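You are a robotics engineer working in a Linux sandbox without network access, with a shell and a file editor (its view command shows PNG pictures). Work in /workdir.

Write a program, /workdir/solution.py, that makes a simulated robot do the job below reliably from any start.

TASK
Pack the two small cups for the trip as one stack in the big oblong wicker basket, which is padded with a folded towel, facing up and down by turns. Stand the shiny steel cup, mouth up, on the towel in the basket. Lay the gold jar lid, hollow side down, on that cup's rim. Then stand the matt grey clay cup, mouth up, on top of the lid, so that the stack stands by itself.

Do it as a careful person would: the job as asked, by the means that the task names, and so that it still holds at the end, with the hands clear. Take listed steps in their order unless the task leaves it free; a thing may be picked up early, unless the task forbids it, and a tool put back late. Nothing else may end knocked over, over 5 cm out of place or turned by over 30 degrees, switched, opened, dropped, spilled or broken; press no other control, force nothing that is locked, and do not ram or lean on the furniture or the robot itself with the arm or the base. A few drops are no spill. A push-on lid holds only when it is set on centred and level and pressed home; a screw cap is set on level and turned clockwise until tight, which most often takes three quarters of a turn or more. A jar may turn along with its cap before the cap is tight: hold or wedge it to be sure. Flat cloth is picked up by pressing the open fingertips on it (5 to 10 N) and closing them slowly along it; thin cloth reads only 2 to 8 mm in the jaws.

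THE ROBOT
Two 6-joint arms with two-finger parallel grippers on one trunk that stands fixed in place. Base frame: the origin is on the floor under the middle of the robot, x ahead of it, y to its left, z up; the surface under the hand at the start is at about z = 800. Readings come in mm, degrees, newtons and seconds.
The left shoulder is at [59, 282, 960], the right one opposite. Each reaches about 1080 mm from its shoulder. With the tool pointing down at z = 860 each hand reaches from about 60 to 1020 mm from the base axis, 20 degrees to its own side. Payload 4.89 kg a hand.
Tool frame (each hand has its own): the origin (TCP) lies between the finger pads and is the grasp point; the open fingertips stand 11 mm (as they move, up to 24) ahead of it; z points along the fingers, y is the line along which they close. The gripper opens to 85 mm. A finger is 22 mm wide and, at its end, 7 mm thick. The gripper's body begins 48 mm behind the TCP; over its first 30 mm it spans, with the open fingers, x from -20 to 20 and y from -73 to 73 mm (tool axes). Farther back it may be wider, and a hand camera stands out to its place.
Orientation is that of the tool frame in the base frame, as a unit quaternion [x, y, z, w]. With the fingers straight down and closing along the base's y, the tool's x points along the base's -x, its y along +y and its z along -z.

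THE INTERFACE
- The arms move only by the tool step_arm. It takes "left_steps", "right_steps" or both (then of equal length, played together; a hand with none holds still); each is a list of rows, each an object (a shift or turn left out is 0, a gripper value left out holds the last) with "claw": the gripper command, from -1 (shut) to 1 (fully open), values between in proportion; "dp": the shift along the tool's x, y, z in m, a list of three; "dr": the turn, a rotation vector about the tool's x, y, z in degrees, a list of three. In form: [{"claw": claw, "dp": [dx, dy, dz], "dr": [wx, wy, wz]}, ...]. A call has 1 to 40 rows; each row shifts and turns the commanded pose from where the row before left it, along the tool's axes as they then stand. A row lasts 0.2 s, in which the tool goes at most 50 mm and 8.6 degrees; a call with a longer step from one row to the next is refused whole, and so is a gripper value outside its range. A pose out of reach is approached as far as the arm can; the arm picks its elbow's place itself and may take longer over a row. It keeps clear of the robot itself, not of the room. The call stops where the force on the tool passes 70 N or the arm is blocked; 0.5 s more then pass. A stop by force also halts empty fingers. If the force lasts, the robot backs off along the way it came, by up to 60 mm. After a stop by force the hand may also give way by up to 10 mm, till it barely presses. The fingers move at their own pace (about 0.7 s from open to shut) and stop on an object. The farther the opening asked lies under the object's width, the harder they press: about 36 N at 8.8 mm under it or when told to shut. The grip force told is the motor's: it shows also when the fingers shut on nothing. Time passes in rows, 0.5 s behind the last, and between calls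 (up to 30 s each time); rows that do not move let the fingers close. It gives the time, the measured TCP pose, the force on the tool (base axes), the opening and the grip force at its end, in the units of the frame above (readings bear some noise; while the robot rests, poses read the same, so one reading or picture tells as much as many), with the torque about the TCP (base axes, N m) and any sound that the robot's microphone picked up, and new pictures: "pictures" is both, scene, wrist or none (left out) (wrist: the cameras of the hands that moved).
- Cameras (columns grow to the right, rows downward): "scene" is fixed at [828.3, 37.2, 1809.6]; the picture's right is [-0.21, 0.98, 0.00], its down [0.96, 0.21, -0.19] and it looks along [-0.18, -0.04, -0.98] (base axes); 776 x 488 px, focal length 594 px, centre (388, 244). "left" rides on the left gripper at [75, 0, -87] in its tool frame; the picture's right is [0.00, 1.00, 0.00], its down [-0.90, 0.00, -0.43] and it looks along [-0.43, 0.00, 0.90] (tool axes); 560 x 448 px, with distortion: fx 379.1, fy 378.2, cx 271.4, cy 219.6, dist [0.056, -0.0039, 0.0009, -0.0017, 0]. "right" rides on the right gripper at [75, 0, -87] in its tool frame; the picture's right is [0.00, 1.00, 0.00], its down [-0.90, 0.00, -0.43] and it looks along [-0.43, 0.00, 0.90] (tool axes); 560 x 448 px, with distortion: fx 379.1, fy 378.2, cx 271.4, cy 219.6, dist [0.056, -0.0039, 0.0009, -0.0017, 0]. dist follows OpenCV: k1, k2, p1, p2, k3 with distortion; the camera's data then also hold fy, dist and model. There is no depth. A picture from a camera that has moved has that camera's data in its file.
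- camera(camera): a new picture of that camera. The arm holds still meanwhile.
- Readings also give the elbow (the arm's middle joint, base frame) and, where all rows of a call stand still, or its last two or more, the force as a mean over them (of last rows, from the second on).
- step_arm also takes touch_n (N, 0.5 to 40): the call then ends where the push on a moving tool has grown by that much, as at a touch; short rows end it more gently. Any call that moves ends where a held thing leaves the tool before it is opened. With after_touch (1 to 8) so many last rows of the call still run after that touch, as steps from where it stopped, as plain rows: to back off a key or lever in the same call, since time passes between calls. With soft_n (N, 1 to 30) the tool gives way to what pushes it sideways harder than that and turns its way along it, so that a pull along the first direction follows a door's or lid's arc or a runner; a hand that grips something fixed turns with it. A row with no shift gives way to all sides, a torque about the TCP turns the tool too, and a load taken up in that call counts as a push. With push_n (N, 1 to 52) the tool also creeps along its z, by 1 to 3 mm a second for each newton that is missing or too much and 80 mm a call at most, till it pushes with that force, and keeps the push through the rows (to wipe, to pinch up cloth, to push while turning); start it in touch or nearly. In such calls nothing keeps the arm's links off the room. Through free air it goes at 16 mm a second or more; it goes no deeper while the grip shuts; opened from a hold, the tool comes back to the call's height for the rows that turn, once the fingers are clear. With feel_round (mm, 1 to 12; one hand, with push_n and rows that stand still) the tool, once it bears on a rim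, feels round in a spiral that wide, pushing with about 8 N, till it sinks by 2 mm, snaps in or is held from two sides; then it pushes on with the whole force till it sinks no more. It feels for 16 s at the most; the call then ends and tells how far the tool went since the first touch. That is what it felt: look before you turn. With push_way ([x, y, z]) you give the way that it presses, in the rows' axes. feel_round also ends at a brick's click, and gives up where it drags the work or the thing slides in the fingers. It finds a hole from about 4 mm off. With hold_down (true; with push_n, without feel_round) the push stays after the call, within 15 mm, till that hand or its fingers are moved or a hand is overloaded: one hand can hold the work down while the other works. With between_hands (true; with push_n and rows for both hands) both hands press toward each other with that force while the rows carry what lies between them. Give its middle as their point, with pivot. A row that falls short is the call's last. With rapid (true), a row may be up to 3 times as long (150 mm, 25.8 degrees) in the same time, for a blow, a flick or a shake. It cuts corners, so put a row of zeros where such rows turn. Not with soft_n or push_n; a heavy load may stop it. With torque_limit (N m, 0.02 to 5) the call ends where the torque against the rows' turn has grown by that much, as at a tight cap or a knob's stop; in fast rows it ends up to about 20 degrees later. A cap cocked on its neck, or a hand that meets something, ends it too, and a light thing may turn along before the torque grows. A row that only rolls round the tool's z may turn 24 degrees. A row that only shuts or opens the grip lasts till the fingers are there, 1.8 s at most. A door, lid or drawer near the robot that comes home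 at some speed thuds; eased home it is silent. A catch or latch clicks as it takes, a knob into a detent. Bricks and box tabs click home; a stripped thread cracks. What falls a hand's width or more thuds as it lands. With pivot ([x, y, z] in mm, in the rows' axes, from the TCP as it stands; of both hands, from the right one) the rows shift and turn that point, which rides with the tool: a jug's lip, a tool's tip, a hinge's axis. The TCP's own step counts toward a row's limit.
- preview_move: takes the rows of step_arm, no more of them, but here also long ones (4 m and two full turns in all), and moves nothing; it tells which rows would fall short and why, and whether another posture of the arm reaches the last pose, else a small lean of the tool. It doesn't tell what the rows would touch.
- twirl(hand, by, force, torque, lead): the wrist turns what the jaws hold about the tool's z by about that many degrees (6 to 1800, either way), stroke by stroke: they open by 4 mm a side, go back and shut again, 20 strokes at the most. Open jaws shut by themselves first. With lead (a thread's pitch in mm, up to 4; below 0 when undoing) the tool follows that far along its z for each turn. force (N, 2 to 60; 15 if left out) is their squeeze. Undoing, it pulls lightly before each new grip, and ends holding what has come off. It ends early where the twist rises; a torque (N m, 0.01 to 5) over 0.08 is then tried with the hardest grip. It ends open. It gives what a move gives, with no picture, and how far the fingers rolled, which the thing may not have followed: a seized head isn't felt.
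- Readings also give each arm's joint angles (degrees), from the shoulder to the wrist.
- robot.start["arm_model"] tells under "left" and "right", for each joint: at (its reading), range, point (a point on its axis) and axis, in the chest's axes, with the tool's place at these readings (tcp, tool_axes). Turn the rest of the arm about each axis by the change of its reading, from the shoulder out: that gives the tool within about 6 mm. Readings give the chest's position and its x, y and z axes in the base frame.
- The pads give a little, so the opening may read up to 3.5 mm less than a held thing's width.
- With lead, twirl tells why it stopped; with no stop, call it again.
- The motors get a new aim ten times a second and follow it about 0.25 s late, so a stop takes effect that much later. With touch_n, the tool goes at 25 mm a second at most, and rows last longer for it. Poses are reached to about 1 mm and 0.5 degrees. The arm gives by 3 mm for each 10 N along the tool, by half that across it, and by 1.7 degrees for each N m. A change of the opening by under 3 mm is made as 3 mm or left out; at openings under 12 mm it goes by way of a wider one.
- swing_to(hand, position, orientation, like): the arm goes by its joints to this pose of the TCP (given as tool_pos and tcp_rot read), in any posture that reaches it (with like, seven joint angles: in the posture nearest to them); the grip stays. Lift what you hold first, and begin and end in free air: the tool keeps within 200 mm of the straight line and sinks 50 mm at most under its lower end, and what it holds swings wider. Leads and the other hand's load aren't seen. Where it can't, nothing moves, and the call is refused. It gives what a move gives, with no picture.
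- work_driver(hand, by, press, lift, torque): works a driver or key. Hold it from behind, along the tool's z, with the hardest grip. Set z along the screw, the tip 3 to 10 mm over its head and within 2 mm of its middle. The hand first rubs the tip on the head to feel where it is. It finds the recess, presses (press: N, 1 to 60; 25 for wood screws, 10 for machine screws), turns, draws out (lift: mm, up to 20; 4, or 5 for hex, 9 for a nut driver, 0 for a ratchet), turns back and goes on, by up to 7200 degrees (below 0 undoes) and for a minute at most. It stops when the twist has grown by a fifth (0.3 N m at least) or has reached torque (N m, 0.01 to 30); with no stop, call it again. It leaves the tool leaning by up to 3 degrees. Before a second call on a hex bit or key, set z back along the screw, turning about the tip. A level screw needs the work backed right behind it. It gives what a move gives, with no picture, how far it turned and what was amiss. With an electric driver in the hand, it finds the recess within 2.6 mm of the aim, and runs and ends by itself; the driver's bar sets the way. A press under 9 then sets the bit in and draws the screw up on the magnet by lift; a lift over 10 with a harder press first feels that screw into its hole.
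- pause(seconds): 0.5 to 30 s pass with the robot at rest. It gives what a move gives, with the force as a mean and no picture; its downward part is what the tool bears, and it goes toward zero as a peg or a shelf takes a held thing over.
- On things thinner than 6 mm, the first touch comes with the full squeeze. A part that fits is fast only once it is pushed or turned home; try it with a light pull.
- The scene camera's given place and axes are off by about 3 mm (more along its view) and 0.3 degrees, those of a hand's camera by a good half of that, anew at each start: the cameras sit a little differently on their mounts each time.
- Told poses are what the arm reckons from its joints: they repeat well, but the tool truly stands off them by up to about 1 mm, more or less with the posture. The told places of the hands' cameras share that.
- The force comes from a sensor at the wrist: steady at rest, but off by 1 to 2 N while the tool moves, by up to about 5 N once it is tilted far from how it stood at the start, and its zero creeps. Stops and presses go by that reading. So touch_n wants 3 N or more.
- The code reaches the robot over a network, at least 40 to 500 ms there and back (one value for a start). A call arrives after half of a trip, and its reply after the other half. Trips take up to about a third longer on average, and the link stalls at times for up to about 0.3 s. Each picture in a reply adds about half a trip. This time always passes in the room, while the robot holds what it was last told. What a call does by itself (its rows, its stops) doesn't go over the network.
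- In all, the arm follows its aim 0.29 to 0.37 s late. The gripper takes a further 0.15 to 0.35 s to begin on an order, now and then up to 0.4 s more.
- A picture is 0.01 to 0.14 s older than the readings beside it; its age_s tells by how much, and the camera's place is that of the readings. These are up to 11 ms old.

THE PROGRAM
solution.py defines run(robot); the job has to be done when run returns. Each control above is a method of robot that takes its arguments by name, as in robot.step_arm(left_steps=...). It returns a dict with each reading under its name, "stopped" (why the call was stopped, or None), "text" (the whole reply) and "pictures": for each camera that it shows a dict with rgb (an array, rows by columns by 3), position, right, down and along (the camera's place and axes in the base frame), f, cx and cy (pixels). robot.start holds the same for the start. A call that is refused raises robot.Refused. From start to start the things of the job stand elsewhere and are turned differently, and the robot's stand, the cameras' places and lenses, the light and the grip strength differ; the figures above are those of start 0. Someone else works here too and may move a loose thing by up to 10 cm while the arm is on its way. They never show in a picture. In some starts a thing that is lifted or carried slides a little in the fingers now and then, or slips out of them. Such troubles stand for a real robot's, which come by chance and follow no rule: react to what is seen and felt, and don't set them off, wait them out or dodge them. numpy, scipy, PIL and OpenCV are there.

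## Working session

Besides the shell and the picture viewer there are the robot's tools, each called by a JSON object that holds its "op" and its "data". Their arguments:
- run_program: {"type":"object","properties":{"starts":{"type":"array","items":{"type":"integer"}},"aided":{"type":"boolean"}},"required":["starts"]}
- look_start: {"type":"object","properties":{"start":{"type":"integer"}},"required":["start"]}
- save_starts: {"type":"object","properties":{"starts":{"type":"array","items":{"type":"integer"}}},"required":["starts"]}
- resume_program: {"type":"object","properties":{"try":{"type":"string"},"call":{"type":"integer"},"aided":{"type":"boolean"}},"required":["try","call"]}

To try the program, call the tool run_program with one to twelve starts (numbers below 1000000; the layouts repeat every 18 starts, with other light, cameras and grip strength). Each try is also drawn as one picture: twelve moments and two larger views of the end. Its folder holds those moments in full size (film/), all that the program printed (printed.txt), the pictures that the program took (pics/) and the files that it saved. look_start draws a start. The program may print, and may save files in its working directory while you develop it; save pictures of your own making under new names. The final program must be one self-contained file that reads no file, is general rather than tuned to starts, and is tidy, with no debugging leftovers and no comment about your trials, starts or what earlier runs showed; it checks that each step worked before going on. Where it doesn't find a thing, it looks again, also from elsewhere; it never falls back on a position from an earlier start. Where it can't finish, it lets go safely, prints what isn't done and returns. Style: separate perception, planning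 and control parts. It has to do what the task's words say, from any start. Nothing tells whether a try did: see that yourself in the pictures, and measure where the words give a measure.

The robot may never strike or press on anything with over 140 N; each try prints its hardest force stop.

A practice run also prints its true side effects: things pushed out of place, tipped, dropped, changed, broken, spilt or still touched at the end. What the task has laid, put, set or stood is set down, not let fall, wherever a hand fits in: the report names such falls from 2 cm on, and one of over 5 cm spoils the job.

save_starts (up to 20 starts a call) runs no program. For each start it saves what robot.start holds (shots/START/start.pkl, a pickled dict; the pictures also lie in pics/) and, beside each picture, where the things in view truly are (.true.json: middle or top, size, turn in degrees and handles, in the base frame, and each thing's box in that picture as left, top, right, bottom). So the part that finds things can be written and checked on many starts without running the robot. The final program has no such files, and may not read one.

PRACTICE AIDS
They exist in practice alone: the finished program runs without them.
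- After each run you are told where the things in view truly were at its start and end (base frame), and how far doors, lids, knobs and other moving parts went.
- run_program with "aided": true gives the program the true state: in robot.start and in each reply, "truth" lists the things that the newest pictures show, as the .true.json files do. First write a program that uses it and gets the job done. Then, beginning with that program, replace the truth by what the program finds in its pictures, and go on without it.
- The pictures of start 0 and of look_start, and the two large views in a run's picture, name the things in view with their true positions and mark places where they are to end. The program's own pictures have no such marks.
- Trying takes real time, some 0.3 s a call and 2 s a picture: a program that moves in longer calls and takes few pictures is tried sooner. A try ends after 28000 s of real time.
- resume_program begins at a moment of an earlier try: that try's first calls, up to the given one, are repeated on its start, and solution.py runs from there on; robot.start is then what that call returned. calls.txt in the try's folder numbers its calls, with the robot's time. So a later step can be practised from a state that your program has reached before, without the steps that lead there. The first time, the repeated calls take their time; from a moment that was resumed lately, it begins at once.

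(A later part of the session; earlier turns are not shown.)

```bash
cd /workdir; cat dev/p1_x_fit.py dev/p1_y_find.py
```

```text
def climb(rate, limit, stride):
    """The offsets within +-limit that rate(offsets, slack) scores best, sought from coarse to fine."""
    random = np.random.default_rng(0)
    limit = np.asarray(limit, float) + 1e-6
    offsets = random.uniform(-1, 1, (1200, len(limit))) * limit
    for slack in (2.0, 1.4, 1.0, 0.7, 0.5, 0.3, 0.2, 0.2):
        scores = rate(offsets, slack) * (1 - 0.03 * ((offsets / limit) ** 2).sum(1))
        best = offsets[np.argsort(-scores)[:20]]
        steps = np.minimum(limit / 2, slack * np.asarray(stride)) * random.normal(size=(300, len(limit)))
        offsets = np.clip(best[random.integers(20, size=300)] + steps, -limit, limit)
    return np.median(best[:10], axis=0)


class Eye:
    """A hand's camera. The open finger pads in its pictures tell where it truly sits."""

    PAD_EDGES = np.array([[(-11, 42.75, -23), (-11, 42.75, 5)], [(11, 49.25, -24), (11, 49.25, 5)],
                          [(-6, 42.7, 11), (6, 42.7, 11)], [(11, 44.5, -26.4), (11, 48.5, -26.4)]])

    def __init__(self, start, hand):
        camera = View(start["pictures"][hand])
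        back = Rotation.from_quat(start[f"{hand}_tcp_rot"]).inv()
        self.mount = back.apply(camera.position - start[f"{hand}_tool_pos"])
        self.mount_turn = back * Rotation.from_matrix(camera.axes.T)
        self.error = np.zeros(3)

    def view(self, picture, opening, tool_point=None):
        view = View(picture)
        view.tool_turn = Rotation.from_matrix(view.axes.T) * self.mount_turn.inv()
        view.tool_point = view.position - view.tool_turn.apply(self.mount) if tool_point is None else tool_point
        view.position = view.tool_point + view.tool_turn.apply(self.mount + self.error)
        for outline in finger_outlines(opening):
            view.hide(view.tool_point + view.tool_turn.apply(outline))
        return view

    def calibrate(self, views):
        lines = np.vstack([self.PAD_EDGES, self.PAD_EDGES * [1, -1, 1]])
        points = np.vstack([np.linspace(a, b, 10) for a, b in lines])
        tangents = np.repeat(unit(lines[:, 1] - lines[:, 0]), 10, axis=0)

        def rate(offsets, slack):
            return sum(view.edge_match(view.tool_point + (points - offsets[:, None]) @ view.tool_turn.as_matrix().T,
                                       view.tool_turn.apply(tangents), slack / 2)[0].mean(1) for view in views)

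        error = climb(rate, (8, 8, 10), (0.8, 0.5, 0.8))
        if rate(error[None], 0.2)[0] > 0.9 * len(views):
            self.error = self.error + error
            for view in views:
                view.position = view.position + view.tool_turn.apply(error)


def cup_outline(kind, tops, axes, camera):
    """Points and tangents on a cup's outline for many poses, and which of them the camera can see."""
    sight = unit(camera - tops + kind.height / 2 * axes)
    facing = (sight * axes).sum(1, keepdims=True)
    shares = np.linspace(0.05, 0.95, 10)
    radii = np.interp(shares, np.linspace(0, 1, len(kind.wall)), kind.wall)
    slopes = np.gradient(radii, shares * kind.height)
    parts = []
    for depth, radius, slope in ((0, kind.edges[1], 0), (0, kind.edges[0], None), (kind.height, kind.wall[0], slopes[0])):
        points, tangents = circles(tops - depth * axes, axes, [radius], 24)
        shown = np.broadcast_to(facing * (-1 if depth else 1) > 0.1, points.shape[:2])
        if slope is not None:
            shown = shown | ((np.cross(tangents, axes[:, None]) * sight[:, None]).sum(-1) > slope * facing)
        parts.append((points, tangents, shown))
    near = unit(sight - facing * axes)
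    cosine = slopes * facing / np.sqrt(1.0001 - facing ** 2)
    for side in (-1, 1):
        spokes = (cosine[..., None] * near[:, None]
                  + side * np.sqrt(1 - np.minimum(cosine ** 2, 1))[..., None] * np.cross(axes, near)[:, None])
        points = tops[:, None] + ((shares - 1) * kind.height)[:, None] * axes[:, None] + radii[:, None] * spokes
        parts.append((points, axes[:, None] + slopes[:, None] * spokes, np.abs(cosine) < 1))
    return [np.concatenate(part, 1) for part in zip(*parts)]


def outline_scores(kind, tops, axes, views, slack, count=36):
    """How well the pictures show the edges of a thing at each of many poses."""
    total, weight = np.zeros(len(tops)), np.zeros(len(tops))
    lying = kind is not LID and axes[:, 2].mean() < 0.64
    for view in views:
        if lying:
            points, tangents, shown = cup_outline(kind, tops, axes, view.position)
        else:
            points, tangents = circles(tops, axes, kind.edges, count)
            shown = np.ones(points.shape[:2], bool)
        match, seen = view.edge_match(points, tangents, slack)
        total += (match * seen * shown).sum(1) / shown.sum(1)
        weight += (seen * shown).sum(1) / shown.sum(1)
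    return total / np.maximum(weight, 0.7 * min(len(views), 4))


def fit(guess, views, shift, lean=0.0, frame=None):
    """The pose near a guess that fits the pictures best.

    `shift` (mm, along the frame's axes) and `lean` (degrees) tell how far off the guess may be.
    """
    frame = np.eye(3) if frame is None else frame
    sideways = np.array(across(guess.axis))

    def poses(offsets):
        return guess.top + offsets[:, :3] @ frame, unit(guess.axis + np.radians(offsets[:, 3:]) @ sideways)

    best = climb(lambda offsets, slack: outline_scores(guess.kind, *poses(offsets), views, slack),
                 np.r_[np.broadcast_to(shift, 3), lean, lean], (0.5, 0.5, 1.2, 1.5, 1.5))
    top, axis = poses(best[None])
    return Thing(guess.kind, top[0], axis[0], float(outline_scores(guess.kind, top, axis, views, 0.2, 120)[0]))


def grid(centre, half, step, z):
    """A level grid of points, rows along x and columns along y."""
    x, y = (np.arange(c - h, c + h + 1, step, dtype=float) for c, h in zip(centre, np.broadcast_to(half, 2)))
    return np.stack([*np.meshgrid(x, y, indexing="ij"), np.full((len(x), len(y)), float(z))], -1)


def colour_share(kind, tops, axes, view):
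    """The share of the top that has the kind's colour: gold, or the dull grey inside a cup."""
    colours, seen = view.sample(circles(tops, axes, (0.4 * kind.radius, 0.7 * kind.radius), 6)[0])
    light, red, yellow = np.moveaxis(colours, -1, 0)
    if kind is LID:
        right = (yellow > 16) & (yellow > 1.6 * np.abs(red))
    else:
        right = (np.hypot(red, yellow) < 12) & (light < 65)
    return (right & seen).sum(1) / np.maximum(seen.sum(1), 7)


def in_sight(thing, view):
    """The share of a thing's rim that a picture shows."""
    return float(view.sample(circles(thing.top[None], thing.axis[None], [thing.kind.radius], 36)[0])[1].mean())


def rim_look(thing, view):
    """A cup rim's lightness over the inside, its colourfulness, and from 0 to 1 how thick it is."""
    colours, seen = view.sample(circles(thing.top[None], thing.axis[None], (27.5, 30.7, 32.7), 60)[0].reshape(3, -1, 3))
    if seen.all(0).sum() < 10:
        return 0.0, 0.0, 0.0
    inside, between, rim = colours[:, seen.all(0)]
    step = float(np.median(rim[:, 0] - inside[:, 0]))
    return step, float(np.median(np.hypot(rim[:, 1], rim[:, 2]))), float(np.median(between[:, 0] - inside[:, 0]) / max(step, 1))


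def is_sure(thing, view):
    """Whether edges and colours in a picture bear out the thing."""
    kind = thing.kind
    share = colour_share(kind, thing.top[None], thing.axis[None], view)[0]
    if kind is LID:
        return thing.score > 0.75 and share > 0.3
    step, colourful, thick = rim_look(thing, view)
    right_rim = step > 8 and colourful < 20 and (thick > 0.7 if kind is CLAY else thick < 0.5)
    return thing.score > 1.15 and share > 0.6 and right_rim


def track(guess, view, shift, lean=0.0, frame=None):
    """A known thing near where it is expected, or None if the picture does not show it there."""
    thing = fit(guess, [view], shift, lean, frame)
    sight = in_sight(thing, view)
    DEBUG.append((thing, sight))
    return thing if sight > 0.3 and thing.score > 0.62 * min(1.0, sight / 0.7) else None


def track_held(guess, view):
    """A held thing, which may have slid or swung between the fingers, or None."""
    frame = view.tool_turn.as_matrix().T
    found = [track(guess, view, (5, 2, 18), 8, frame)]
    if found[0] is None or found[0].score < 0.95:
        found += [track(replace(guess, top=guess.top + slide * frame[2]), view, (12, 3, 16), 25, frame)
                  for slide in (0, -26)]
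    return best_of(found)


def is_other_cup(thing, view):
    if thing.kind is LID or is_sure(thing, view):
        return False
    return is_sure(fit(replace(thing, kind=CLAY if thing.kind is STEEL else STEEL), [view], 6), view)


def peaks(tops, scores, count, spacing=20.0):
    """Indices of the best scores that lie well apart."""
    found, scores = [], scores.copy()
    while len(found) < count and len(scores) and scores.max() > 0:
        found.append(int(scores.argmax()))
        scores[np.linalg.norm(tops - tops[found[-1]], axis=1) < spacing] = 0
    return found


def in_parts(function, *arrays, size=4000):
    parts = [function(*(a[i:i + size] for a in arrays)) for i in range(0, len(arrays[0]), size)]
    return np.concatenate(parts) if parts else np.zeros(0)


def find_upright(kind, views, feet):
    """A thing of this kind that stands at one of the places, or None."""
    tops = feet.reshape(-1, 3) + kind.height * UP
    axes = np.tile(UP, (len(tops), 1))
    found = []
    for view in views:
        likely = tops[in_parts(lambda t, a: colour_share(kind, t, a, view), tops, axes) >= 0.3]
        rough = in_parts(lambda t, a: outline_scores(kind, t, a, [view], 1.6, 24), likely, axes[:len(likely)])
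        for i in peaks(likely, rough * (rough > 0.4), 3):
            thing = fit(Thing(kind, likely[i], UP), [view], (5, 5, 4))
            DEBUG.append((thing, view))
            if is_sure(thing, view):
                found.append(thing)
    return best_borne_out(found)


def best_of(found):
    return max(filter(None, found), key=lambda thing: thing.score, default=None)


def best_borne_out(found):
    """The sighting that most others agree with, or None."""
    return max(found, default=None, key=lambda thing: 0.1 * thing.score + sum(
        other.score for other in found if apart(other.top, thing.top) < 10))


def find_lying(kind, views, feet):
    """A cup of this kind that lies on its side at one of the places, or None."""
    def looks_grey(places):
        colours, seen = map(np.array, zip(*(view.sample(places[:, None] + 41 * UP) for view in views)))
        grey = (seen & (np.linalg.norm(colours[..., 1:], axis=-1) < 20)).sum((0, 2))
        return 1.0 * (grey >= np.maximum(2, 0.6 * seen.sum((0, 2))))

    def rough_scores(cup):
        return in_parts(lambda tops: outline_scores(kind, tops, np.tile(cup.axis, (len(tops), 1)), views, 2.0),
                        feet + cup.top)

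    feet = feet[in_parts(looks_grey, feet) > 0][::2]
    rests = list(product(range(0, 360, 20), kind.rests))
    if not rests:
        return None
    rough = np.array([rough_scores(on_its_side(kind, np.zeros(3), *rest)) for rest in rests])
    for i in peaks(feet, rough.max(0), 6, 30):
        heading = rests[rough[:, i].argmax()][0]
        cup = best_of(fit(on_its_side(either, feet[i], heading + flip, tilt), views, (8, 8, 6), 18)
                      for either in (STEEL, CLAY) for tilt in either.rests for flip in (0, 180))
        scores = sorted(outline_scores(cup.kind, cup.top[None], cup.axis[None], [view], 0.3)[0] for view in views)
        DEBUG.append((cup, scores[-2]))
        if cup.kind is kind and min(cup.score, scores[-2]) > 0.8:
            return cup
    return None


def find_lid_on(cup, view):
    """The lid on a cup's rim, or sunk or tipped into its mouth, or None."""
    guesses = [Thing(LID, cup.top + 12 * UP, UP)]
    for heading in range(0, 360, 60):
        axis = unit(UP + 0.5 * level_way(heading))
        guesses += [Thing(LID, cup.top + 5 * UP + 7 * axis, axis), standing(LID, cup.top + 10 * level_way(heading))]
    lid = best_of(fit(guess, [view], 5, 16 if guess.tipped else 8) for guess in guesses)
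    return lid if is_sure(lid, view) else None


def is_blue(colours):
    return (colours[..., 2] < -14) & (colours[..., 1] < -0.6 * colours[..., 2])


def shows_towel(view, basket):
    """Whether the towel still lies where it was seen."""
    places = grid(basket.towel[:2], 170, 4, basket.towel[2])
    colours, seen = view.sample(places)
    out = np.abs(basket.local(places + at_height(basket.centre[:2] - basket.towel[:2], 0))).max(-1) - TOWEL_HALF
    inner, outer = (is_blue(colours)[seen & part].sum() / max((seen & part).sum(), 50) for part in (out < -10, out > 20))
    DEBUG.append((inner, outer))
    return inner > 0.25 and outer < 0.03


def find_basket(views):
    """The basket, from its blue towel and the outline of its rim, or None."""
    places = grid(*TABLE_AREA, 3, TABLE_Z + TOWEL_RISE)
    blue, looks = np.zeros(places.shape[:2]), np.zeros(places.shape[:2])
    for view in views:
        colours, seen = view.sample(places)
        blue += seen & is_blue(colours)
        looks += seen
    cloth = cv2.morphologyEx(((blue > 0) & (blue >= 0.4 * looks)).astype(np.uint8), cv2.MORPH_CLOSE, np.ones((7, 7)))
    patches = cv2.findContours(cv2.morphologyEx(cloth, cv2.MORPH_OPEN, np.ones((5, 5))),
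                               cv2.RETR_EXTERNAL, cv2.CHAIN_APPROX_SIMPLE)[0]
    best, best_score = None, 0.35
    for patch in patches:
        middle, size, angle = cv2.minAreaRect(places[patch[:, 0, 1], patch[:, 0, 0], :2].astype(np.float32))
        if not 110 < min(size) <= max(size) < 220:
            continue
        towel = at_height(middle, TABLE_Z + TOWEL_RISE)
        for yaw in (angle, angle + 90):
            def rate(offsets, slack):
                return rim_scores(towel[:2] + offsets[:, :2], yaw + offsets[:, 2], views, 2 * slack + 0.5)
            offset = climb(rate, (30, 30, 10), (2, 2, 0.8))
            score = rate(offset[None], 0.5)[0]
            DEBUG.append((np.round(size), round(yaw + offset[2]), np.round(offset), round(score, 2)))
            if score > best_score:
                best, best_score = Basket(towel[:2] + offset[:2], yaw + offset[2], towel), score
    return best


def rim_scores(centres, yaws, views, slack):
    """How well the pictures show the basket's rim at each of many poses."""
    run = np.linspace(-0.8, 0.8, 14)[:, None]
    sides = [(np.array(middle), np.array(way)) for middle, way in
             (((1, 0), (0, 1)), ((-1, 0), (0, 1)), ((0, 1), (1, 0)), ((0, -1), (1, 0)))]
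    outline = np.vstack([(middle + run * way) * (BASKET_HALF - inset) for middle, way in sides for inset in (1, 13)])
    ways = np.repeat([way for _, way in sides], 2 * len(run), axis=0)
    axes = np.stack([level_way(yaws).T, level_way(yaws + 90).T], 1)
    points = np.c_[centres, np.full(len(centres), TABLE_Z + BASKET_HEIGHT - 6)][:, None] + outline @ axes
    matches, seen = np.array([view.edge_match(points, ways @ axes, slack) for view in views]).swapaxes(0, 1)
    return (matches * seen).sum((0, 2)) / np.maximum(seen.sum((0, 2)), len(outline) / 2)
```

```bash
cd /workdir; cat dev/p1_z_ground.py dev/p2_plan.py
```

```text
class Ground:
    """Where the table is free: there, pictures from different places show the same at its height."""

    STEP = 2

    def __init__(self, views):
        self.places = grid(*TABLE_AREA, self.STEP, TABLE_Z)
        layers = []
        for view in views:
            colours, seen = view.sample(self.places)
            colours = np.dstack([40 * np.log(colours[..., 0] + 15), colours[..., 1:]])
            detail = cv2.GaussianBlur(colours, (0, 0), 1.3) - cv2.GaussianBlur(colours, (0, 0), 3.5)
            layers.append((detail, cv2.erode(seen.astype(np.uint8), np.ones((9, 9))) > 0))
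        mismatch = np.full(self.places.shape[:2], np.inf, np.float32)
        for (a, seen_a), (b, seen_b) in combinations(layers, 2):
            both = seen_a & seen_b
            differ = cv2.GaussianBlur(np.linalg.norm(a - b, axis=-1) * both, (0, 0), 3)
            mismatch[both] = np.minimum(mismatch, differ / cv2.GaussianBlur(both * np.float32(1), (0, 0), 3).clip(0.1))[both]
        self.mismatch = mismatch
        self.room = self.STEP * cv2.distanceTransform((mismatch < 0.85).astype(np.uint8), cv2.DIST_L2, 5)

    def free_radius(self, points):
        cells = np.round((np.asarray(points)[..., :2] - self.places[0, 0, :2]) / self.STEP).astype(int)
        return self.room[tuple(np.moveaxis(np.clip(cells, 0, np.array(self.room.shape) - 1), -1, 0))]


# ======================================================================== planning

RIM_CLEAR_Z = TABLE_Z + BASKET_HEIGHT + 22  # a load's lowest point on ways over the basket
TABLE_CLEAR_Z = TABLE_Z + 80                # and on ways over the table
EMPTY_Z = 990.0                             # the TCP's least height on an empty hand's ways
HOVER = 70.0                                # how far from a thing the hand begins its approach

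# The lid is a little narrower than the steel cup's mouth and sinks in when centred.
# Laid this far to one side, it rests level on the rim.
LID_OFFSET = 9.4


def tool_turn(heading, pitch, roll=0.0):
    """Fingers down and closing across the heading; they lean along it by the pitch, sideways by the roll."""
    return Rotation.from_euler("yxz", [180 - pitch, roll, heading], degrees=True)


def pitch_of(turn):
    return float(np.degrees(np.arcsin(np.clip(-turn.apply([1.0, 0.0, 0.0])[2], -1, 1))))


def grip_point(thing, heading, pitch):
    """The TCP's place for a grip on a thing."""
    kind, lean = thing.kind, np.radians(pitch)
    lead = tip_lead(2 * kind.radius)
    if thing.lying:
        return thing.top - 20 * thing.axis + 6 * UP
    if pitch < -30:
        return thing.top - 20 * UP
    if thing.tipped:
        return thing.middle + (lead - 2) * UP
    if kind is LID:     # its edge has to meet the middle of the leaning fingertips
        tips = thing.top - (kind.overlap - 0.1 * pitch) * UP
        return tips + lead * (np.cos(lean) * UP - np.sin(lean) * level_way(heading))
    return thing.top + (lead / np.cos(lean) - kind.overlap) * UP


class Reach:
    """Which poses an arm can take, and where its parts then are."""

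    def __init__(self, start, hand):
        self.side = hand
        model = start["arm_model"][hand]
        joints, axes = np.array(model["point"]), np.array(model["axis"])
        normal = axes[1]

        def in_plane(v):
            return np.linalg.norm(v - (v @ normal) * normal)

        self.base = np.array(start["chest position"]) + joints[0] @ np.array(start["chest axes"])
        self.offset = float((joints[5] - joints[0]) @ normal)
        self.span = in_plane(joints[3] - joints[1]) + in_plane(joints[4] - joints[3])
        self.wrist = abs(float((joints[6] - joints[5]) @ axes[5]))
        self.tool = abs(float((np.array(model["tcp"]) - joints[5]) @ axes[6]))

    def heading(self, point):
        """The heading of the arm's plane when its last joint is over the point."""
        d = np.asarray(point)[:2] - self.base[:2]
        return float(np.degrees(np.arctan2(d[1], d[0])
                                - np.arcsin(np.clip(self.offset / np.linalg.norm(d), -1, 1))))

    def wrist_points(self, point, turn):
        along = turn.apply(UP)
        last = point - self.tool * along
        normal = level_way(self.heading(last) + 90)
        middle = last - self.wrist * unit(np.cross(along, normal))
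        return np.array([last, middle, middle - self.offset * normal])

    def spare(self, point, turn):
        """By how much the arm could still stretch in this pose."""
        return self.span - float(np.linalg.norm(self.wrist_points(point, turn)[2] - self.base))

    def within(self, point, turn, spare=15.0):
        """The point, drawn level toward the shoulder as far as needed to be reached."""
        point = np.array(point, float)
        for _ in range(12):
            lack = spare - self.spare(point, turn)
            if lack <= 0:
                break
            point -= (lack + 0.5) * level_way(self.heading(point))
        return point


def hand_spheres(opening):
    """The hand's outline as spheres (x, y, z, radius) in the tool frame."""
    half, lead = opening / 2, tip_lead(opening)
    spheres = [(x, s * (half + 4), z, 5) for s in (-1, 1) for x in (-6, 6)
               for z in (lead - 5, lead - 18, lead - 30)]
    spheres += [(0, s * (half + 12), z, 19) for s in (-1, 1) for z in (lead - 48, lead - 66, lead - 84)]
    spheres += [(0, 0, z, 42) for z in (-90, -120, -160, -200)]
    spheres += [(75, 0, -98, 22), (-42, 0, -95, 25)]
    return np.array(spheres, float)


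class Room:
    """What the hand has to keep clear of."""

    def __init__(self, basket, ground, things):
        self.ground = ground
        self.tree = cKDTree(np.vstack([basket.walls()] + [thing.rings() for thing in things]))

    def check(self, reach, point, turn):
        """The hand's gap to what is known, and how deep it dips where unknown things may stand."""
        spheres = hand_spheres(OPEN)
        centres = np.vstack([point + turn.apply(spheres[:, :3]), reach.wrist_points(point, turn)])
        radii = np.r_[spheres[:, 3], 60, 60, 60]
        gaps = self.tree.query(centres)[0] - radii
        heights = centres[:, 2] - radii - TABLE_Z
        over_things = self.ground.free_radius(centres) < np.minimum(radii, 25) / 2
        dip = (np.clip(1 - heights / np.where(radii > 19, 120, 60), 0, 1) * over_things).sum()
        return float(min(gaps.min(), heights[radii > 19].min() - 10)), float(dip)


class Scene:
    """What is known of the basket, the table and the three things."""

    def __init__(self, basket, ground):
        self.basket, self.ground = basket, ground
        self.loose = {}
        self.stack = []
        self.lid_offset = LID_OFFSET

    def room(self, thing):
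        others = [*self.loose.values(), *self.stack]
        return Room(self.basket, self.ground, [other for other in others if apart(other.top, thing.top) > 30])

    def feet(self, centre, half):
        """The places in an area where a thing may have come to rest."""
        places = grid(centre[:2], half, 3, TABLE_Z)
        places[..., 2] = self.basket.floor(places)
        on_stack = [grid(layer.top[:2], 24, 3, layer.top[2]) for layer in self.stack[1:]]
        return np.vstack([part.reshape(-1, 3) for part in [places] + on_stack])

    def next_layer(self, heading=0.0):
        """Where the next thing belongs, for a hand with this heading."""
        kind = LAYERS[len(self.stack)]
        if kind is STEEL:
            return standing(kind, self.basket.towel)
        if kind is LID:     # along the jaws, where its place in the hand is surest
            return standing(kind, self.stack[0].top + self.lid_offset * level_way(heading + 90))
        cup, lid = self.stack   # the clay cup's weight belongs on the lid's well borne side
        offset = apart(lid.top, cup.top)
        lean = max(0.0, 6 - offset / 2) if offset > 4 else 0.0
        return standing(kind, lid.top + lean * level_way(bearing(lid.top - cup.top)))

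    def spots(self, thing, count=6):
        """Free places on the table to put a thing down, the best first."""
        places = self.ground.places[::5, ::5].reshape(-1, 3)
        free = self.ground.free_radius(places)
        for other in self.loose.values():
            free = np.minimum(free, np.linalg.norm((places - other.middle)[:, :2], axis=1) - 50)
        merit = np.minimum(free, 75) - 0.05 * np.linalg.norm(places - thing.top, axis=1) + 100
        usable = (free > thing.kind.radius + 4) & (self.basket.outside(places) > 60)
        return [standing(thing.kind, places[i]) for i in peaks(places, merit * usable, count, 40)]

    def clear_height(self, start, end):
        """How high a load's lowest point has to be on a way."""
        way = np.linspace(start, end, 20)
        return RIM_CLEAR_Z if self.basket.outside(way).min() < 70 else TABLE_CLEAR_Z


@dataclass
class Stance:
    """A pose of the hand at a thing, and how poor a choice it is."""
    point: np.ndarray
    heading: float
    pitch: float
    roll: float = 0.0
    cost: float = 0.0

    @property
    def turn(self):
        return tool_turn(self.heading, self.pitch, self.roll)

    def closes_like(self, other, degrees):
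        jaws = [0.0, 1.0, 0.0]
        return abs(self.turn.apply(jaws) @ other.turn.apply(jaws)) > np.cos(np.radians(degrees))

    def backed(self, distance):
        return self.point - distance * self.turn.apply(UP)


@dataclass
class Carry:
    """One hand's way to take a thing and put it down as the target."""
    side: str
    take: Stance
    put: Stance
    target: Thing
    stacks: bool = False

    @property
    def cost(self):
        return self.take.cost + self.put.cost


def cheapest(choices):
    return min(filter(None, choices), key=lambda choice: choice.cost, default=None)


def rated(reach, room, stance, rise):
    """The stance with its cost, or None if the hand cannot get to it."""
    turn, swing = stance.turn, abs(wrapped(stance.heading - reach.heading(stance.point)))
    poses = [stance.point + 12 * UP, stance.backed(rise / 2), stance.backed(rise)]
    spare = min(reach.spare(point, turn) for point in poses)
    if spare < 8 or swing > 160:
        return None
    gaps, dips = zip(*(room.check(reach, point, turn) for point in [stance.point] + poses[1:]))
    if min(gaps) < 3:
        return None
    return replace(stance, cost=abs(stance.pitch) + abs(stance.roll) + 0.08 * swing + 1.5 * max(0, 22 - min(gaps))
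                   + 0.6 * max(0, 30 - spare) + 2 * dips[0])


def plan_stance(reach, room, thing, pitch, avoid=(), end=1):
    """The best stance for gripping or setting down a thing at this pitch, or None.

    At a lying cup the camera is over the mouth if `end` is 1, over the foot if it is -1.
    """
    if thing.lying:
        angles = [(bearing(-end * thing.axis), roll) for roll in (-16, -8, 0, 8, 16)]
    elif thing.tipped:  # the jaws have to close along the line that it tipped about
        angles = [(bearing(thing.axis), 0), (bearing(-thing.axis), 0)]
    else:
        angles = [(reach.heading(thing.top) + swing, 0) for swing in range(-90, 91, 10)]
    stances = [Stance(grip_point(thing, heading, pitch), heading, pitch, roll) for heading, roll in angles]
    rise = max(HOVER, RIM_CLEAR_Z - thing.lowest) if thing.lowest > TABLE_Z + 20 else HOVER
    return cheapest(rated(reach, room, stance, rise) for stance in stances
                    if not any(stance.closes_like(other, 6 if thing.lying else 25) for other in avoid))


def plan_carry(reach, scene, thing, target, max_pitch, avoid=()):
    """The best way for one hand to bring a thing to the target, or None.

    The hand keeps its pitch, unless it turns a lying cup upright about the jaws' line.
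    """
    rooms, best = (scene.room(thing), scene.room(target)), None
    righting = thing.tilt if thing.lying and not target.lying else 0.0
    for pitch, end in product(range(0, max_pitch + 1, 5), (1, -1) if target.lying else (1,)):
        if best and not righting and 2 * pitch > best.cost:
            break
        take = plan_stance(reach, rooms[0], thing, pitch, avoid, end)
        put = take and plan_stance(reach, rooms[1], target, pitch - righting, (), end)
        if put and righting:    # a third of the turn at the pick keeps camera and wrist well off the table
            put.cost += abs(pitch - righting / 3)
        best = cheapest([best, put and Carry(reach.side, take, put, target)])
    return best


def plan_step(reaches, scene, thing, avoid):
    """Carry a thing onto the stack if one hand can; else to a free spot from where it gets on better."""
    def to(target, start=thing, max_pitch=20, avoid=avoid):
        return cheapest(plan_carry(reach, scene, start, target, max_pitch, avoid) for reach in reaches)

    layer = scene.next_layer()
    direct = not (thing.lying or thing.tipped) and to(layer)
    if direct:
        return replace(direct, stacks=True)
    spots = scene.spots(thing)
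    for spot in spots:
        relay = to(spot, max_pitch=10 if thing.tipped else 30 if thing.kind is LID else 45)
        if relay and to(layer, spot, avoid=()):
            return relay
    for spot, heading in product(spots if thing.lying else (), (180, 130, -130, 90, -90)):
        laid = on_its_side(thing.kind, spot.foot, heading)
        relay = to(laid, max_pitch=25)
        if relay and to(spot, laid, 45, ()):
            return relay
    return None


def plan_look(reach, point, swing=0.0, pitch=-10.0):
    """A pose from which the hand's camera has the point well in sight."""
    turn = tool_turn(reach.heading(point) + swing, pitch)
    place = point - turn.apply([-105.0, 0.0, 190.0])
    return reach.within(at_height(place, max(place[2], EMPTY_Z + 10)), turn), turn


def placing_turn(held):
    """The small turn that sets a held thing upright."""
    if held.tilt < 3 or held.tipped or held.lying:
        return Rotation.identity()
    return Rotation.from_rotvec(held.tilt * unit(np.cross(held.axis, UP)), degrees=True)
```

```bash
cd /workdir; cat dev/p3_ctrl.py dev/p4_job.py; cat dev/spy.py dev/h0.py dev/mk.sh dev/lg.sh
```

```text
# ======================================================================== control

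class Hand:
    """One arm, moved to poses in the base frame."""

    def __init__(self, robot, side):
        self.robot, self.side = robot, side
        self.outward = 1 if side == "left" else -1
        self.reach, self.eye = Reach(robot.start, side), Eye(robot.start, side)
        self.reading = robot.start
        self.point, self.turn = self.measured()     # the commanded pose, from which rows count
        self.asked = OPEN
        self.load = None                            # the held thing, in the tool frame

    def measured(self):
        return (np.array(self.reading[f"{self.side}_tool_pos"], float),
                Rotation.from_quat(self.reading[f"{self.side}_tcp_rot"]))

    @property
    def opening(self):
        return float(self.reading[f"{self.side}_gripper_width"])

    @property
    def holds(self):
        return self.load is not None and self.opening > self.asked + 1.5

    @property
    def held(self):
        return self.load.moved(self.turn, self.point)

    @property
    def tips_z(self):
        """The height of the fingertips' lowest corner."""
        corners = [(x, y * (self.opening / 2 + 4), tip_lead(self.opening)) for x in (-8, 8) for y in (-1, 1)]
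        return float(self.point[2] + self.turn.apply(corners)[:, 2].min())

    def play(self, rows, **options):
        try:
            self.reading = self.robot.step_arm(**{f"{self.side}_steps": rows}, **options)
        except self.robot.Refused as refusal:
            return f"refused: {refusal}"
        return self.reading["stopped"]

    def swing(self, point, turn):
        """How far the hand is turned from its arm's plane."""
        return wrapped(bearing(turn.apply([0.0, 1.0, 0.0])) - 90 - self.reach.heading(point))

    def rows_to(self, point, turn, pace):
        """Rows along a line that is straight where the arm reaches, turning the way round that the wrist allows."""
        way = point - self.point
        yaw = (self.swing(point, turn) + self.reach.heading(point)
               - self.swing(self.point, self.turn) - self.reach.heading(self.point))
        lean = ((Rotation.from_euler("z", yaw, degrees=True) * self.turn).inv() * turn).as_rotvec(degrees=True)
        count = int(np.ceil(max(1, np.linalg.norm(way) / pace, np.hypot(yaw, np.linalg.norm(lean)) / min(6, pace / 5))))
        rows, here, facing = [], self.point, self.turn
        for share in np.linspace(0, 1, count + 1)[1:]:
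            turned = (Rotation.from_euler("z", share * yaw, degrees=True) * self.turn
                      * Rotation.from_rotvec(share * lean, degrees=True))
            there = self.reach.within(self.point + share * way, turned, 2)
            rows.append({"dp": (facing.inv().apply(there - here) / 1000).tolist(),
                         "dr": (facing.inv() * turned).as_rotvec(degrees=True).tolist()})
            here, facing = there, turned
        return rows

    def move(self, point, turn=None, pace=40.0, touch=None):
        """Go to a pose, `pace` mm a row. Gives why it stopped early, or None."""
        turn = self.turn if turn is None else turn
        rows, stopped = self.rows_to(point, turn, pace), None
        for i in range(0, len(rows), 40):
            stopped = stopped or self.play(rows[i:i + 40], **({"touch_n": touch} if touch else {}))
        reached, turned = self.measured()
        off = max(np.linalg.norm(reached - point), 2 * np.degrees((turned.inv() * turn).magnitude()))
        self.point, self.turn = (reached, turned) if stopped or off > 2.5 else (np.array(point, float), turn)
        if self.load and not self.holds:
            raise Setback(f"the {self.load.kind.name} slipped from the {self.side} hand")
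        return stopped or ("fell short" if off > 10 else None)

    def go(self, point, turn=None, pace=40.0, touch=None):
        stopped = self.move(point, turn, pace, touch)
        if stopped:
            raise Setback(f"the {self.side} hand did not get there: {stopped}")

    def rise(self, height, pace=25.0):
        if self.point[2] < height - 1:
            self.go(self.reach.within(at_height(self.point, height), self.turn), pace=pace)

    def travel(self, point, turn, height=EMPTY_Z):
        """Rise to a height and cross over to above the point, with the pitch that reaches farther."""
        self.rise(height)
        goal, change = at_height(point, max(height, point[2])), pitch_of(turn) - pitch_of(self.turn)
        lean = Rotation.from_euler("y", -change, degrees=True)
        between = [(self.point, self.turn * lean)] if change > 30 else [(goal, turn * lean.inv())] if change < -30 else []
        for place, way_round in between + [(goal, turn)]:
            self.go(self.reach.within(place, way_round), way_round, 25 if self.load else 40)

    def park(self):
        place = np.array([480.0, 400.0 * self.outward, 1130.0])
        if np.linalg.norm(self.point - place) > 20:
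            self.travel(place, tool_turn(0, 0))

    def set_opening(self, opening):
        self.asked = opening
        self.play([{"claw": 2 * opening / OPEN - 1}])
        self.play([{}])

    def grip(self, thing):
        width = 2 * thing.kind.radius
        self.set_opening(width - 8)
        self.carry(thing)
        if not self.holds or self.opening > width + 4:
            self.release()
            raise Setback(f"the grip on the {thing.kind.name} failed")

    def carry(self, thing):
        back = self.turn.inv()
        self.load = thing.moved(back, -back.apply(self.point))

    def release(self):
        self.load = None
        self.set_opening(OPEN)

    def look(self):
        return self.eye.view(self.robot.camera(camera=self.side)["pictures"][self.side], self.opening, self.point)

    def look_at(self, point, swing=0.0, pitch=-10.0):
        self.travel(*plan_look(self.reach, point, swing, pitch))
        return self.look()

    def look_at_load(self):
        """See how the held thing sits now. Gives the picture with that thing blanked out."""
        view = self.look()
        seen = track_held(self.held, view)
        if seen:
            self.carry(seen)
        view.hide(self.held.rings())
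        return view


class Job:
    """Builds the stack step by step, and after a setback goes on from a fresh look."""

    ROUNDS = 30
    SURVEY = ((600, 330), (860, 330), (860, 90), (600, 90))
    SIDE_LOOKS = ((70, 15), (0, 15), (-70, 15))

    def __init__(self, robot):
        self.robot = robot
        self.hands = {side: Hand(robot, side) for side in HANDS}
        self.scene = None
        self.last_seen = {}
        self.avoid = []         # stances at which the fingers met something
        self.doubt = False      # whether the stack has to be looked at again

    def run(self):
        """Gives None when the stack stands, else what is not done."""
        trouble = None
        for _ in range(self.ROUNDS):
            try:
                if self.advance():
                    return None
            except Setback as setback:
                trouble = setback
                print(f"Setback: {setback}")
            except Stuck as stuck:
                trouble = stuck
                break
        self.let_go()
        left = LAYERS[len(self.scene.stack) if self.scene else 0:] or LAYERS
        return f"{trouble}; not in place: {', '.join(kind.name for kind in left)}"

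    def advance(self):
        """Do the next step. Gives whether the job is done."""
        for hand in self.hands.values():
            self.free(hand)
        if self.scene is None:
            self.survey()
        if self.doubt:
            self.check_stack()
        scene = self.scene
        if len(scene.stack) == len(LAYERS):
            for hand in self.hands.values():
                hand.park()
            return True
        kind = LAYERS[len(scene.stack)]
        thing = scene.loose.pop(kind, None) or self.seek(kind)
        self.last_seen[kind] = thing.middle
        plan = plan_step([hand.reach for hand in self.hands.values()], scene, thing, self.avoid)
        DEBUG.append(('PLAN', thing, plan))
        if plan is None and not self.avoid:
            raise Stuck(f"no hand can get at the {kind.name}")
        if plan is None:
            self.avoid = []
            raise Setback(f"the {kind.name} is hard to get at")
        hand = self.use(plan.side)
        self.pick(hand, thing, plan.take)
        if plan.stacks:
            self.stack_up(hand, plan.put)
        else:
            self.put_down(hand, plan.target, plan.put)
        return False

    def use(self, side):
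        for other in self.hands.values():
            if other.side != side:
                other.park()
        return self.hands[side]

    def nearest(self, point):
        """The hand that has most reach to spare at a point."""
        return self.use(min(self.hands.values(), key=lambda hand: apart(hand.reach.base, point)).side)

    # ---- looking

    def look_over_table(self):
        views = []
        for side in reversed(HANDS):
            hand, own = self.use(side), []
            for x, y in self.SURVEY:
                hand.travel(np.array([x, y * hand.outward, 1130.0]), tool_turn(0, -10))
                own.append(hand.look())
            hand.eye.calibrate(own)
            views += own
        return views

    def survey(self):
        views = self.look_over_table()
        basket = find_basket(views) or find_basket(views + [View(self.robot.camera(camera="scene")["pictures"]["scene"])])
        if basket is None:
            raise Setback("the basket is not in sight")
        self.scene = Scene(basket, Ground(views))
        for kind in LAYERS:
            thing = find_upright(kind, views, self.scene.feet(*TABLE_AREA))
            if thing:
                self.scene.loose[kind] = thing

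    def seek(self, kind):
        """Look for a thing where it was last, then from all sides, then all over the table."""
        scene, views = self.scene, []
        if kind in self.last_seen:
            point = at_height(self.last_seen[kind], TABLE_Z + 40)
            hand, feet = self.nearest(point), scene.feet(point, 200)
            views = [hand.look_at(point)]
            thing = kind is LID and apart(point, scene.stack[0].top) < 150 and find_lid_on(scene.stack[0], views[0])
            thing = thing or find_upright(kind, views, feet)
            if thing:
                return thing
            views += [hand.look_at(point, *angles) for angles in self.SIDE_LOOKS]
            thing = find_upright(kind, views, feet) or find_lying(kind, views, feet)
            if thing:
                return thing
        views, feet = self.look_over_table(), scene.feet(*TABLE_AREA)
        thing = find_upright(kind, views, feet) or find_lying(kind, views, feet)
        if thing is None:
            raise Stuck(f"the {kind.name} is not to be found")
        return thing

    def check_stack(self):
        """Keep the layers that still stand as they should."""
        stack, basket = self.scene.stack, self.scene.basket
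        point = stack[-1].top if stack else basket.towel
        view = self.nearest(point).look_at(point)
        while stack:
            seen = track(replace(stack[-1], axis=UP), view, (12, 12, 3), 8)
            if seen and seen.tilt < 7:
                stack[-1] = seen
                break
            fallen = stack.pop()
            self.last_seen[fallen.kind] = fallen.middle
        if not stack and not shows_towel(view, basket):
            self.survey()
        self.doubt = False

    # ---- handling

    def pick(self, hand, thing, stance):
        """Close in on a thing, looking again at each stage, and grip it."""
        name, point, along = thing.kind.name, stance.point, stance.turn.apply(UP)
        hand.travel(stance.backed(HOVER), stance.turn)
        hand.go(stance.backed(HOVER), pace=20)
        for distance, shift in ((HOVER, 10), (40.0, 5), (0.0, 4)):
            goal = point - distance * along
            if distance < HOVER and hand.move(goal, pace=5, touch=4) and np.linalg.norm(hand.point - goal) > 3:
                self.avoid.append(stance)
                hand.move(point - HOVER * along, pace=15)
                raise Setback(f"the fingers met something on their way to the {name}")
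            view = hand.look()
            seen = track(thing, view, (shift, shift, 3), 8 if thing.tipped else 2 * thing.lying)
            if seen is None or (distance == HOVER and not thing.lying and is_other_cup(seen, view)):
                hand.move(point - HOVER * along, pace=15)
                raise Setback(f"the {name} is no longer where it was seen")
            point, thing = point + seen.middle - thing.middle, seen
        if np.linalg.norm(point - hand.point) > 1.5:
            hand.move(point, pace=3, touch=4)
        hand.grip(thing)
        self.avoid = []

    def bring(self, hand, stance):
        """Lift the load straight up and carry it to above a stance."""
        held = hand.held
        clear = RIM_CLEAR_Z + 30 if held.lying else self.scene.clear_height(hand.point, stance.point)
        hand.go(hand.point + 12 * UP, pace=6)
        hand.travel(stance.point, stance.turn, clear + hand.point[2] - min(hand.held.lowest, hand.tips_z))

    def lower(self, hand, aim, tolerance):
        """Lower the load until it is felt to stand as aim(view) asks, let go and back off."""
        name, touched, blocked = hand.load.kind.name, False, 0
        for _ in range(9):
            view = hand.look_at_load()
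            held, fix = hand.held, placing_turn(hand.held)
            target = aim(view if not touched else None)
            gap = min(held.lowest, hand.tips_z) - target.lowest
            miss = apart(held.middle, target.middle)
            if touched and abs(gap) < 4 and miss < 2 * tolerance:
                hand.release()
                hand.go(hand.point - HOVER * hand.turn.apply(UP), pace=15)
                return
            blocked += touched and gap >= 4
            if gap < -8 or blocked > 2:
                break
            over = at_height(target.middle, held.middle[2] - gap) + fix.apply(hand.point - held.middle)
            if gap > 35 or fix.magnitude() > 0 and not touched and held.tilt > 5:
                touched = bool(hand.move(hand.reach.within(over + 25 * UP, fix * hand.turn, 3), fix * hand.turn, 10, 4))
                continue
            if miss > tolerance / 3:
                if gap < 8:
                    hand.go(hand.point + (8 - gap) * UP, pace=4)
                hand.go(at_height(over, hand.point[2]), pace=4)
            touched = bool(hand.move(at_height(hand.point, over[2] - 10), pace=1.5, touch=3))
        raise Setback(f"the {name} did not come to stand where it should")

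    def put_down(self, hand, target, stance):
        """Put the load on the table."""
        self.bring(hand, stance)
        self.last_seen[target.kind] = target.middle
        self.lower(hand, lambda view: target, 5.0)
        seen = track(target, hand.look(), (10, 10, 3), 12 * target.lying)
        if seen:
            self.scene.loose[target.kind] = seen

    def stack_up(self, hand, stance):
        """Put the load on the towel or on the stack, and see that it stays."""
        scene, kind = self.scene, hand.load.kind

        def aim(view):
            if kind is LID and (hand.held.tipped or hand.tips_z < hand.held.lowest + 0.5):
                raise Setback("the lid has shifted too far in the fingers")
            if view and scene.stack and hand.held.lowest > scene.stack[-1].top[2] + 15:
                base = track(scene.stack[-1], view, (6, 6, 2))
                if base is None:
                    raise Setback(f"the {scene.stack[-1].kind.name} is no longer in its place")
                scene.stack[-1] = replace(scene.stack[-1], top=at_height(base.top, scene.stack[-1].top[2]))
            elif view and kind is STEEL and hand.held.lowest > RIM_CLEAR_Z - 30 and not shows_towel(view, scene.basket):
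                raise Setback("the towel is no longer in its place")
            return scene.next_layer(stance.heading)

        self.doubt = True
        self.bring(hand, stance)
        self.lower(hand, aim, 0.8 if kind is LID else 2.0)
        target, view = scene.next_layer(stance.heading), hand.look()
        self.last_seen[kind] = target.middle
        seen = find_lid_on(scene.stack[0], view) if kind is LID else track(target, view, (8, 8, 4), 8)
        DEBUG.append(('PUT', target, seen, scene.stack[-1:]))
        if seen and seen.tipped:
            scene.loose[kind] = seen
            scene.lid_offset = min(scene.lid_offset + 1.5, 13.0)
            raise Setback("the lid tipped into the cup's mouth")
        if seen is None or seen.tilt > 7:
            raise Setback(f"the {kind.name} did not stay as it was put")
        scene.stack.append(seen)
        self.doubt = kind is CLAY

    def free(self, hand):
        """After a setback, put aside what the hand still holds, and open it."""
        if hand.holds:
            held = hand.held
            self.last_seen[held.kind] = held.middle
            pitch = pitch_of(placing_turn(held) * hand.turn)
            for spot in self.scene.spots(held):
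                stance = plan_stance(hand.reach, self.scene.room(spot), spot, pitch)
                if stance:
                    return self.put_down(hand, spot, stance)
            raise Stuck(f"there is no place to put the {held.kind.name} down")
        if hand.load:
            self.last_seen[hand.load.kind] = hand.held.middle
            hand.release()
            self.robot.pause(seconds=2)

    def let_go(self):
        """Set down what is held right where it is, and clear the hands away."""
        for hand in self.hands.values():
            with suppress(Setback):
                if hand.holds:
                    hand.move(hand.point - (hand.held.lowest - TABLE_Z + 10) * UP, pace=3, touch=4)
            hand.release()
            with suppress(Setback):
                hand.park()


def run(robot):
    undone = Job(robot).run()
    print(f"Not done: {undone}" if undone else "The stack stands in the basket.")
import pickle, sys
DEBUG = []
NAME = {STEEL: 'dosing cup', LID: 'lid', CLAY: 'unfired clay cup'}
LOG = open('log.txt', 'w')
def log(*a): LOG.write(' '.join(map(str, a)) + '\n'); LOG.flush()
class Spy:
    def __init__(s, robot):
        s.r = robot; s.start = robot.start; s.truth = {t['name']: t for t in robot.start.get('truth', [])}; s.n = 0; s.last = robot.start; s.tag = None; s.Refused = robot.Refused; s.hook = None; s.hands = {}
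    def __getattr__(s, name): return getattr(s.r, name)
    def step_arm(s, **k):
        if s.hook: s.hook(k)
        s.last = rep = s.r.step_arm(**k); h = 'left' if 'left_steps' in k else 'right'
        log('  ', rep['clock'], h[0], len(k[h + '_steps']), rep[h + '_tool_pos'], rep[h + '_gripper_width'], rep[h + '_grip_force'], rep[h + '_force'], (rep['stopped'] or '')[:60], 'HEARD' if 'heard' in rep['text'] else '')
        if 'short' in rep['text'] or 'reach' in rep['text']: log('SHORT', rep[h + '_joint angles'], rep[h + '_tcp_rot'], [l for l in rep['text'].split('\n') if 'short' in l or 'reach' in l])
        return rep
    def camera(s, camera):
        rep = s.r.camera(camera=camera); s.n += 1; tr = rep.get('truth', [])
        for t in tr: s.truth[t['name']] = t
        f = sys._getframe(1); names = []
        while f and len(names) < 1:
            if f.f_code.co_name not in ('look', '<listcomp>', '<genexpr>', 'look_at'): names.append(f.f_code.co_name.strip('_').replace('_', '-'))
            f = f.f_back
        tag = s.tag or names[0]
        pickle.dump({'pic': rep['pictures'][camera], 'truth': dict(s.truth), 'seen': [t['name'] for t in tr], 'cam': camera, 'read': {k: v for k, v in s.last.items() if k.startswith(camera)}}, open(f'{s.n:03d}_{camera}_{tag}.pkl', 'wb'))
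        log('   LOOK', s.n, tag, [(t['name'][:6], t['centre'], t['tilt']) for t in tr if t['name'] in NAME.values()])
        return rep
class Dbg(list):
    def append(s, x):
        def f(o):
            if isinstance(o, Thing): return f'<{o.kind.name[:5]} {np.round(o.top, 1)} t{o.tilt:.0f}@{bearing(o.axis):.0f} s{o.score:.2f}>'
            if isinstance(o, Carry): return f'{o.side} take h{o.take.heading:.0f} p{o.take.pitch:.0f} r{o.take.roll} c{o.take.cost:.0f} put h{o.put.heading:.0f} p{o.put.pitch:.0f} c{o.put.cost:.0f} {f(o.target)} {o.stacks}'
            if isinstance(o, (list, tuple)): return ' '.join(f(i) for i in o)
            if isinstance(o, View): return ''
            return f'{o:.2f}' if isinstance(o, float) else str(o)
        if not isinstance(x[-1], View): log('     D', f(x))
DEBUG = Dbg(); _print = print
def print(*a): _print(*a); log('!!!!', *a)
_run = run
def prepare(spy, job): pass
def run(robot):
    spy = Spy(robot); job = Job(spy); undone = None
    try: prepare(spy, job); undone = job.run(); print(undone or 'done')
    except Exception as e:
        import traceback; log(traceback.format_exc()); print('CRASH', repr(e), traceback.extract_tb(e.__traceback__)[-1].lineno)
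    log('EYE', [h.eye.error for h in job.hands.values()])
    for h in job.hands.values(): np.save(f'eye_{h.side}.npy', h.eye.error)
    spy.tag = 'end'; spy.camera('scene')
#!/bin/bash
cd /workdir; cat dev/p[0-4]_*.py dev/spy.py dev/h0.py "$@" > solution.py; python3 -m py_compile solution.py
#!/bin/bash
# short log: lg.sh run kindprefix
python3 - "$@" <<'P'
import sys,re
for l in open(f'/workdir/runs/{sys.argv[1]}/log.txt'):
    l=l.rstrip()
    if 'LOOK' in l:
        m=re.search(r"\('%s[a-z]*', (\[.*?\]), (\d+)\)"%sys.argv[2],l); l=' '.join(l.split()[:3])+(' '+m.group(1).replace('.0','')+' t'+m.group(2) if m else '')
    elif re.match(r'\s+\d',l) and 'stopped' not in l and len(sys.argv)<4: continue
    print(re.sub(r'\s+',' ',l)[:170])
P
```

```bash
cd /workdir; cat dev/lab.py dev/lysets.py; ls runs | tail -30; ls runs/021_start9 | head -60
```

```text
import pickle, glob, sys, time, os
from PIL import Image, ImageDraw
for part in sorted(glob.glob('/workdir/dev/p[0-2]_*.py')): exec(compile(open(part).read(), part, 'exec'))
DEBUG = []
np.set_printoptions(linewidth=200, suppress=True)
NAME = {STEEL: 'dosing cup', LID: 'lid', CLAY: 'unfired clay cup'}
EYES = {}
def eye(f, c, cal=True):
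    run = os.path.dirname(f); key = (run, c)
    if key not in EYES:
        n = int(run.split('_start')[-1]); e = EYES[key] = Eye(pickle.load(open('/workdir/shots/0/start.pkl', 'rb')), c)
        cache = f'{run}/eye_{c}.npy'
        if os.path.exists(cache): e.error = np.load(cache)
        elif cal:
            fs = sorted(glob.glob(f'{run}/*{c}_survey.pkl'))[:4]
            if fs: e.calibrate([load(g) for g in fs]); np.save(cache, e.error)
    return EYES[key]
def load(f, cal=True):
    d = pickle.load(open(f, 'rb')); c = d['cam']
    if c != 'scene':
        d['opening'] = d['read'][c + '_gripper_width']; v = eye(f, c, cal).view(d['pic'], d['opening'])
    else: v = View(d['pic'])
    v.rgb = d['pic']['rgb']; v.d = d; v.f = f
    return v
def true(v, k):
    t = v.d['truth'].get(NAME[k])
    if t is None or NAME[k] not in v.d['seen']: return None
    return Thing(k, np.array(t['centre']) + k.height / 2 * UP, UP, t['tilt'])
def tile(ims, out, cols, labels=None):
    H = max(i.shape[0] for i in ims); W = max(i.shape[1] for i in ims)
    o = Image.new('RGB', (W * min(cols, len(ims)), H * ((len(ims) + cols - 1) // cols)))
    for n, i in enumerate(ims):
        im = Image.fromarray(np.ascontiguousarray(i).astype(np.uint8))
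        if labels: ImageDraw.Draw(im).text((2, 2), labels[n], fill=(255, 255, 0))
        o.paste(im, (n % cols * W, n // cols * H))
    o.save(out)
def short(f): return f.split('/')[-2].split('_start')[-1] + '/' + f.split('/')[-1][:-4]
def lysets():
    out=[]
    for run in sorted(glob.glob('/workdir/runs/0[1-9][0-9]_start*')):
        fs=sorted(glob.glob(run+'/0*.pkl')); i=0
        while i+3<len(fs):
            tags=[f.split('_')[-1][:-4] for f in fs[i:i+4]]
            if len(set(tags))==1 and tags[0] in ('seek','lystee','lyclay'):
                tr=pickle.load(open(fs[i+3],'rb'))['truth']
                for k in (STEEL,CLAY):
                    if tr[NAME[k]]['tilt']>50 and (tags[0]=='seek' or tags[0][2:]==k.name[:4]): out.append((fs[i:i+4],k,np.array(tr[NAME[k]]['centre']),tr[NAME[k]]['tilt']))
                i+=4 if tags[0]=='seek' else 5
            else: i+=1
    return out
010_start18
010_start5
010_start7
011_start19
011_start20
011_start21
012_start20
013_start22
013_start23
013_start24
013_start25
013_start26
013_start27
014_start1
015_start12
015_start16
015_start2
015_start5
015_start9
016_start2
017_start16
017_start5
017_start9
018_start3
019_start10
019_start15
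019_start4
019_start9
020_start4
021_start9
001_right_look-over-table.pkl
002_right_look-over-table.pkl
003_right_look-over-table.pkl
004_right_look-over-table.pkl
005_left_look-over-table.pkl
006_left_look-over-table.pkl
007_left_look-over-table.pkl
008_left_look-over-table.pkl
009_right_pick.pkl
010_right_seek.pkl
011_right_pick.pkl
012_right_pick.pkl
013_right_pick.pkl
014_right_look-at-load.pkl
015_right_look-at-load.pkl
016_right_look-at-load.pkl
017_right_put-down.pkl
018_left_pick.pkl
019_left_pick.pkl
020_left_pick.pkl
021_left_check-stack.pkl
022_right_seek.pkl
023_left_pick.pkl
024_left_pick.pkl
025_left_pick.pkl
026_left_look-at-load.pkl
027_left_look-at-load.pkl
028_left_look-at-load.pkl
029_left_stack-up.pkl
030_left_pick.pkl
031_left_pick.pkl
032_left_pick.pkl
033_left_look-at-load.pkl
034_left_look-at-load.pkl
035_left_look-at-load.pkl
036_left_look-at-load.pkl
037_left_look-at-load.pkl
038_left_look-at-load.pkl
039_left_put-down.pkl
040_left_check-stack.pkl
041_left_pick.pkl
042_left_pick.pkl
043_left_pick.pkl
044_left_look-at-load.pkl
045_left_look-at-load.pkl
046_left_look-at-load.pkl
047_left_stack-up.pkl
048_right_seek.pkl
049_right_seek.pkl
050_right_seek.pkl
051_right_seek.pkl
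052_right_pick.pkl
053_right_pick.pkl
054_right_pick.pkl
055_right_seek.pkl
056_right_seek.pkl
057_right_seek.pkl
058_right_seek.pkl
059_right_look-over-table.pkl
060_right_look-over-table.pkl
```

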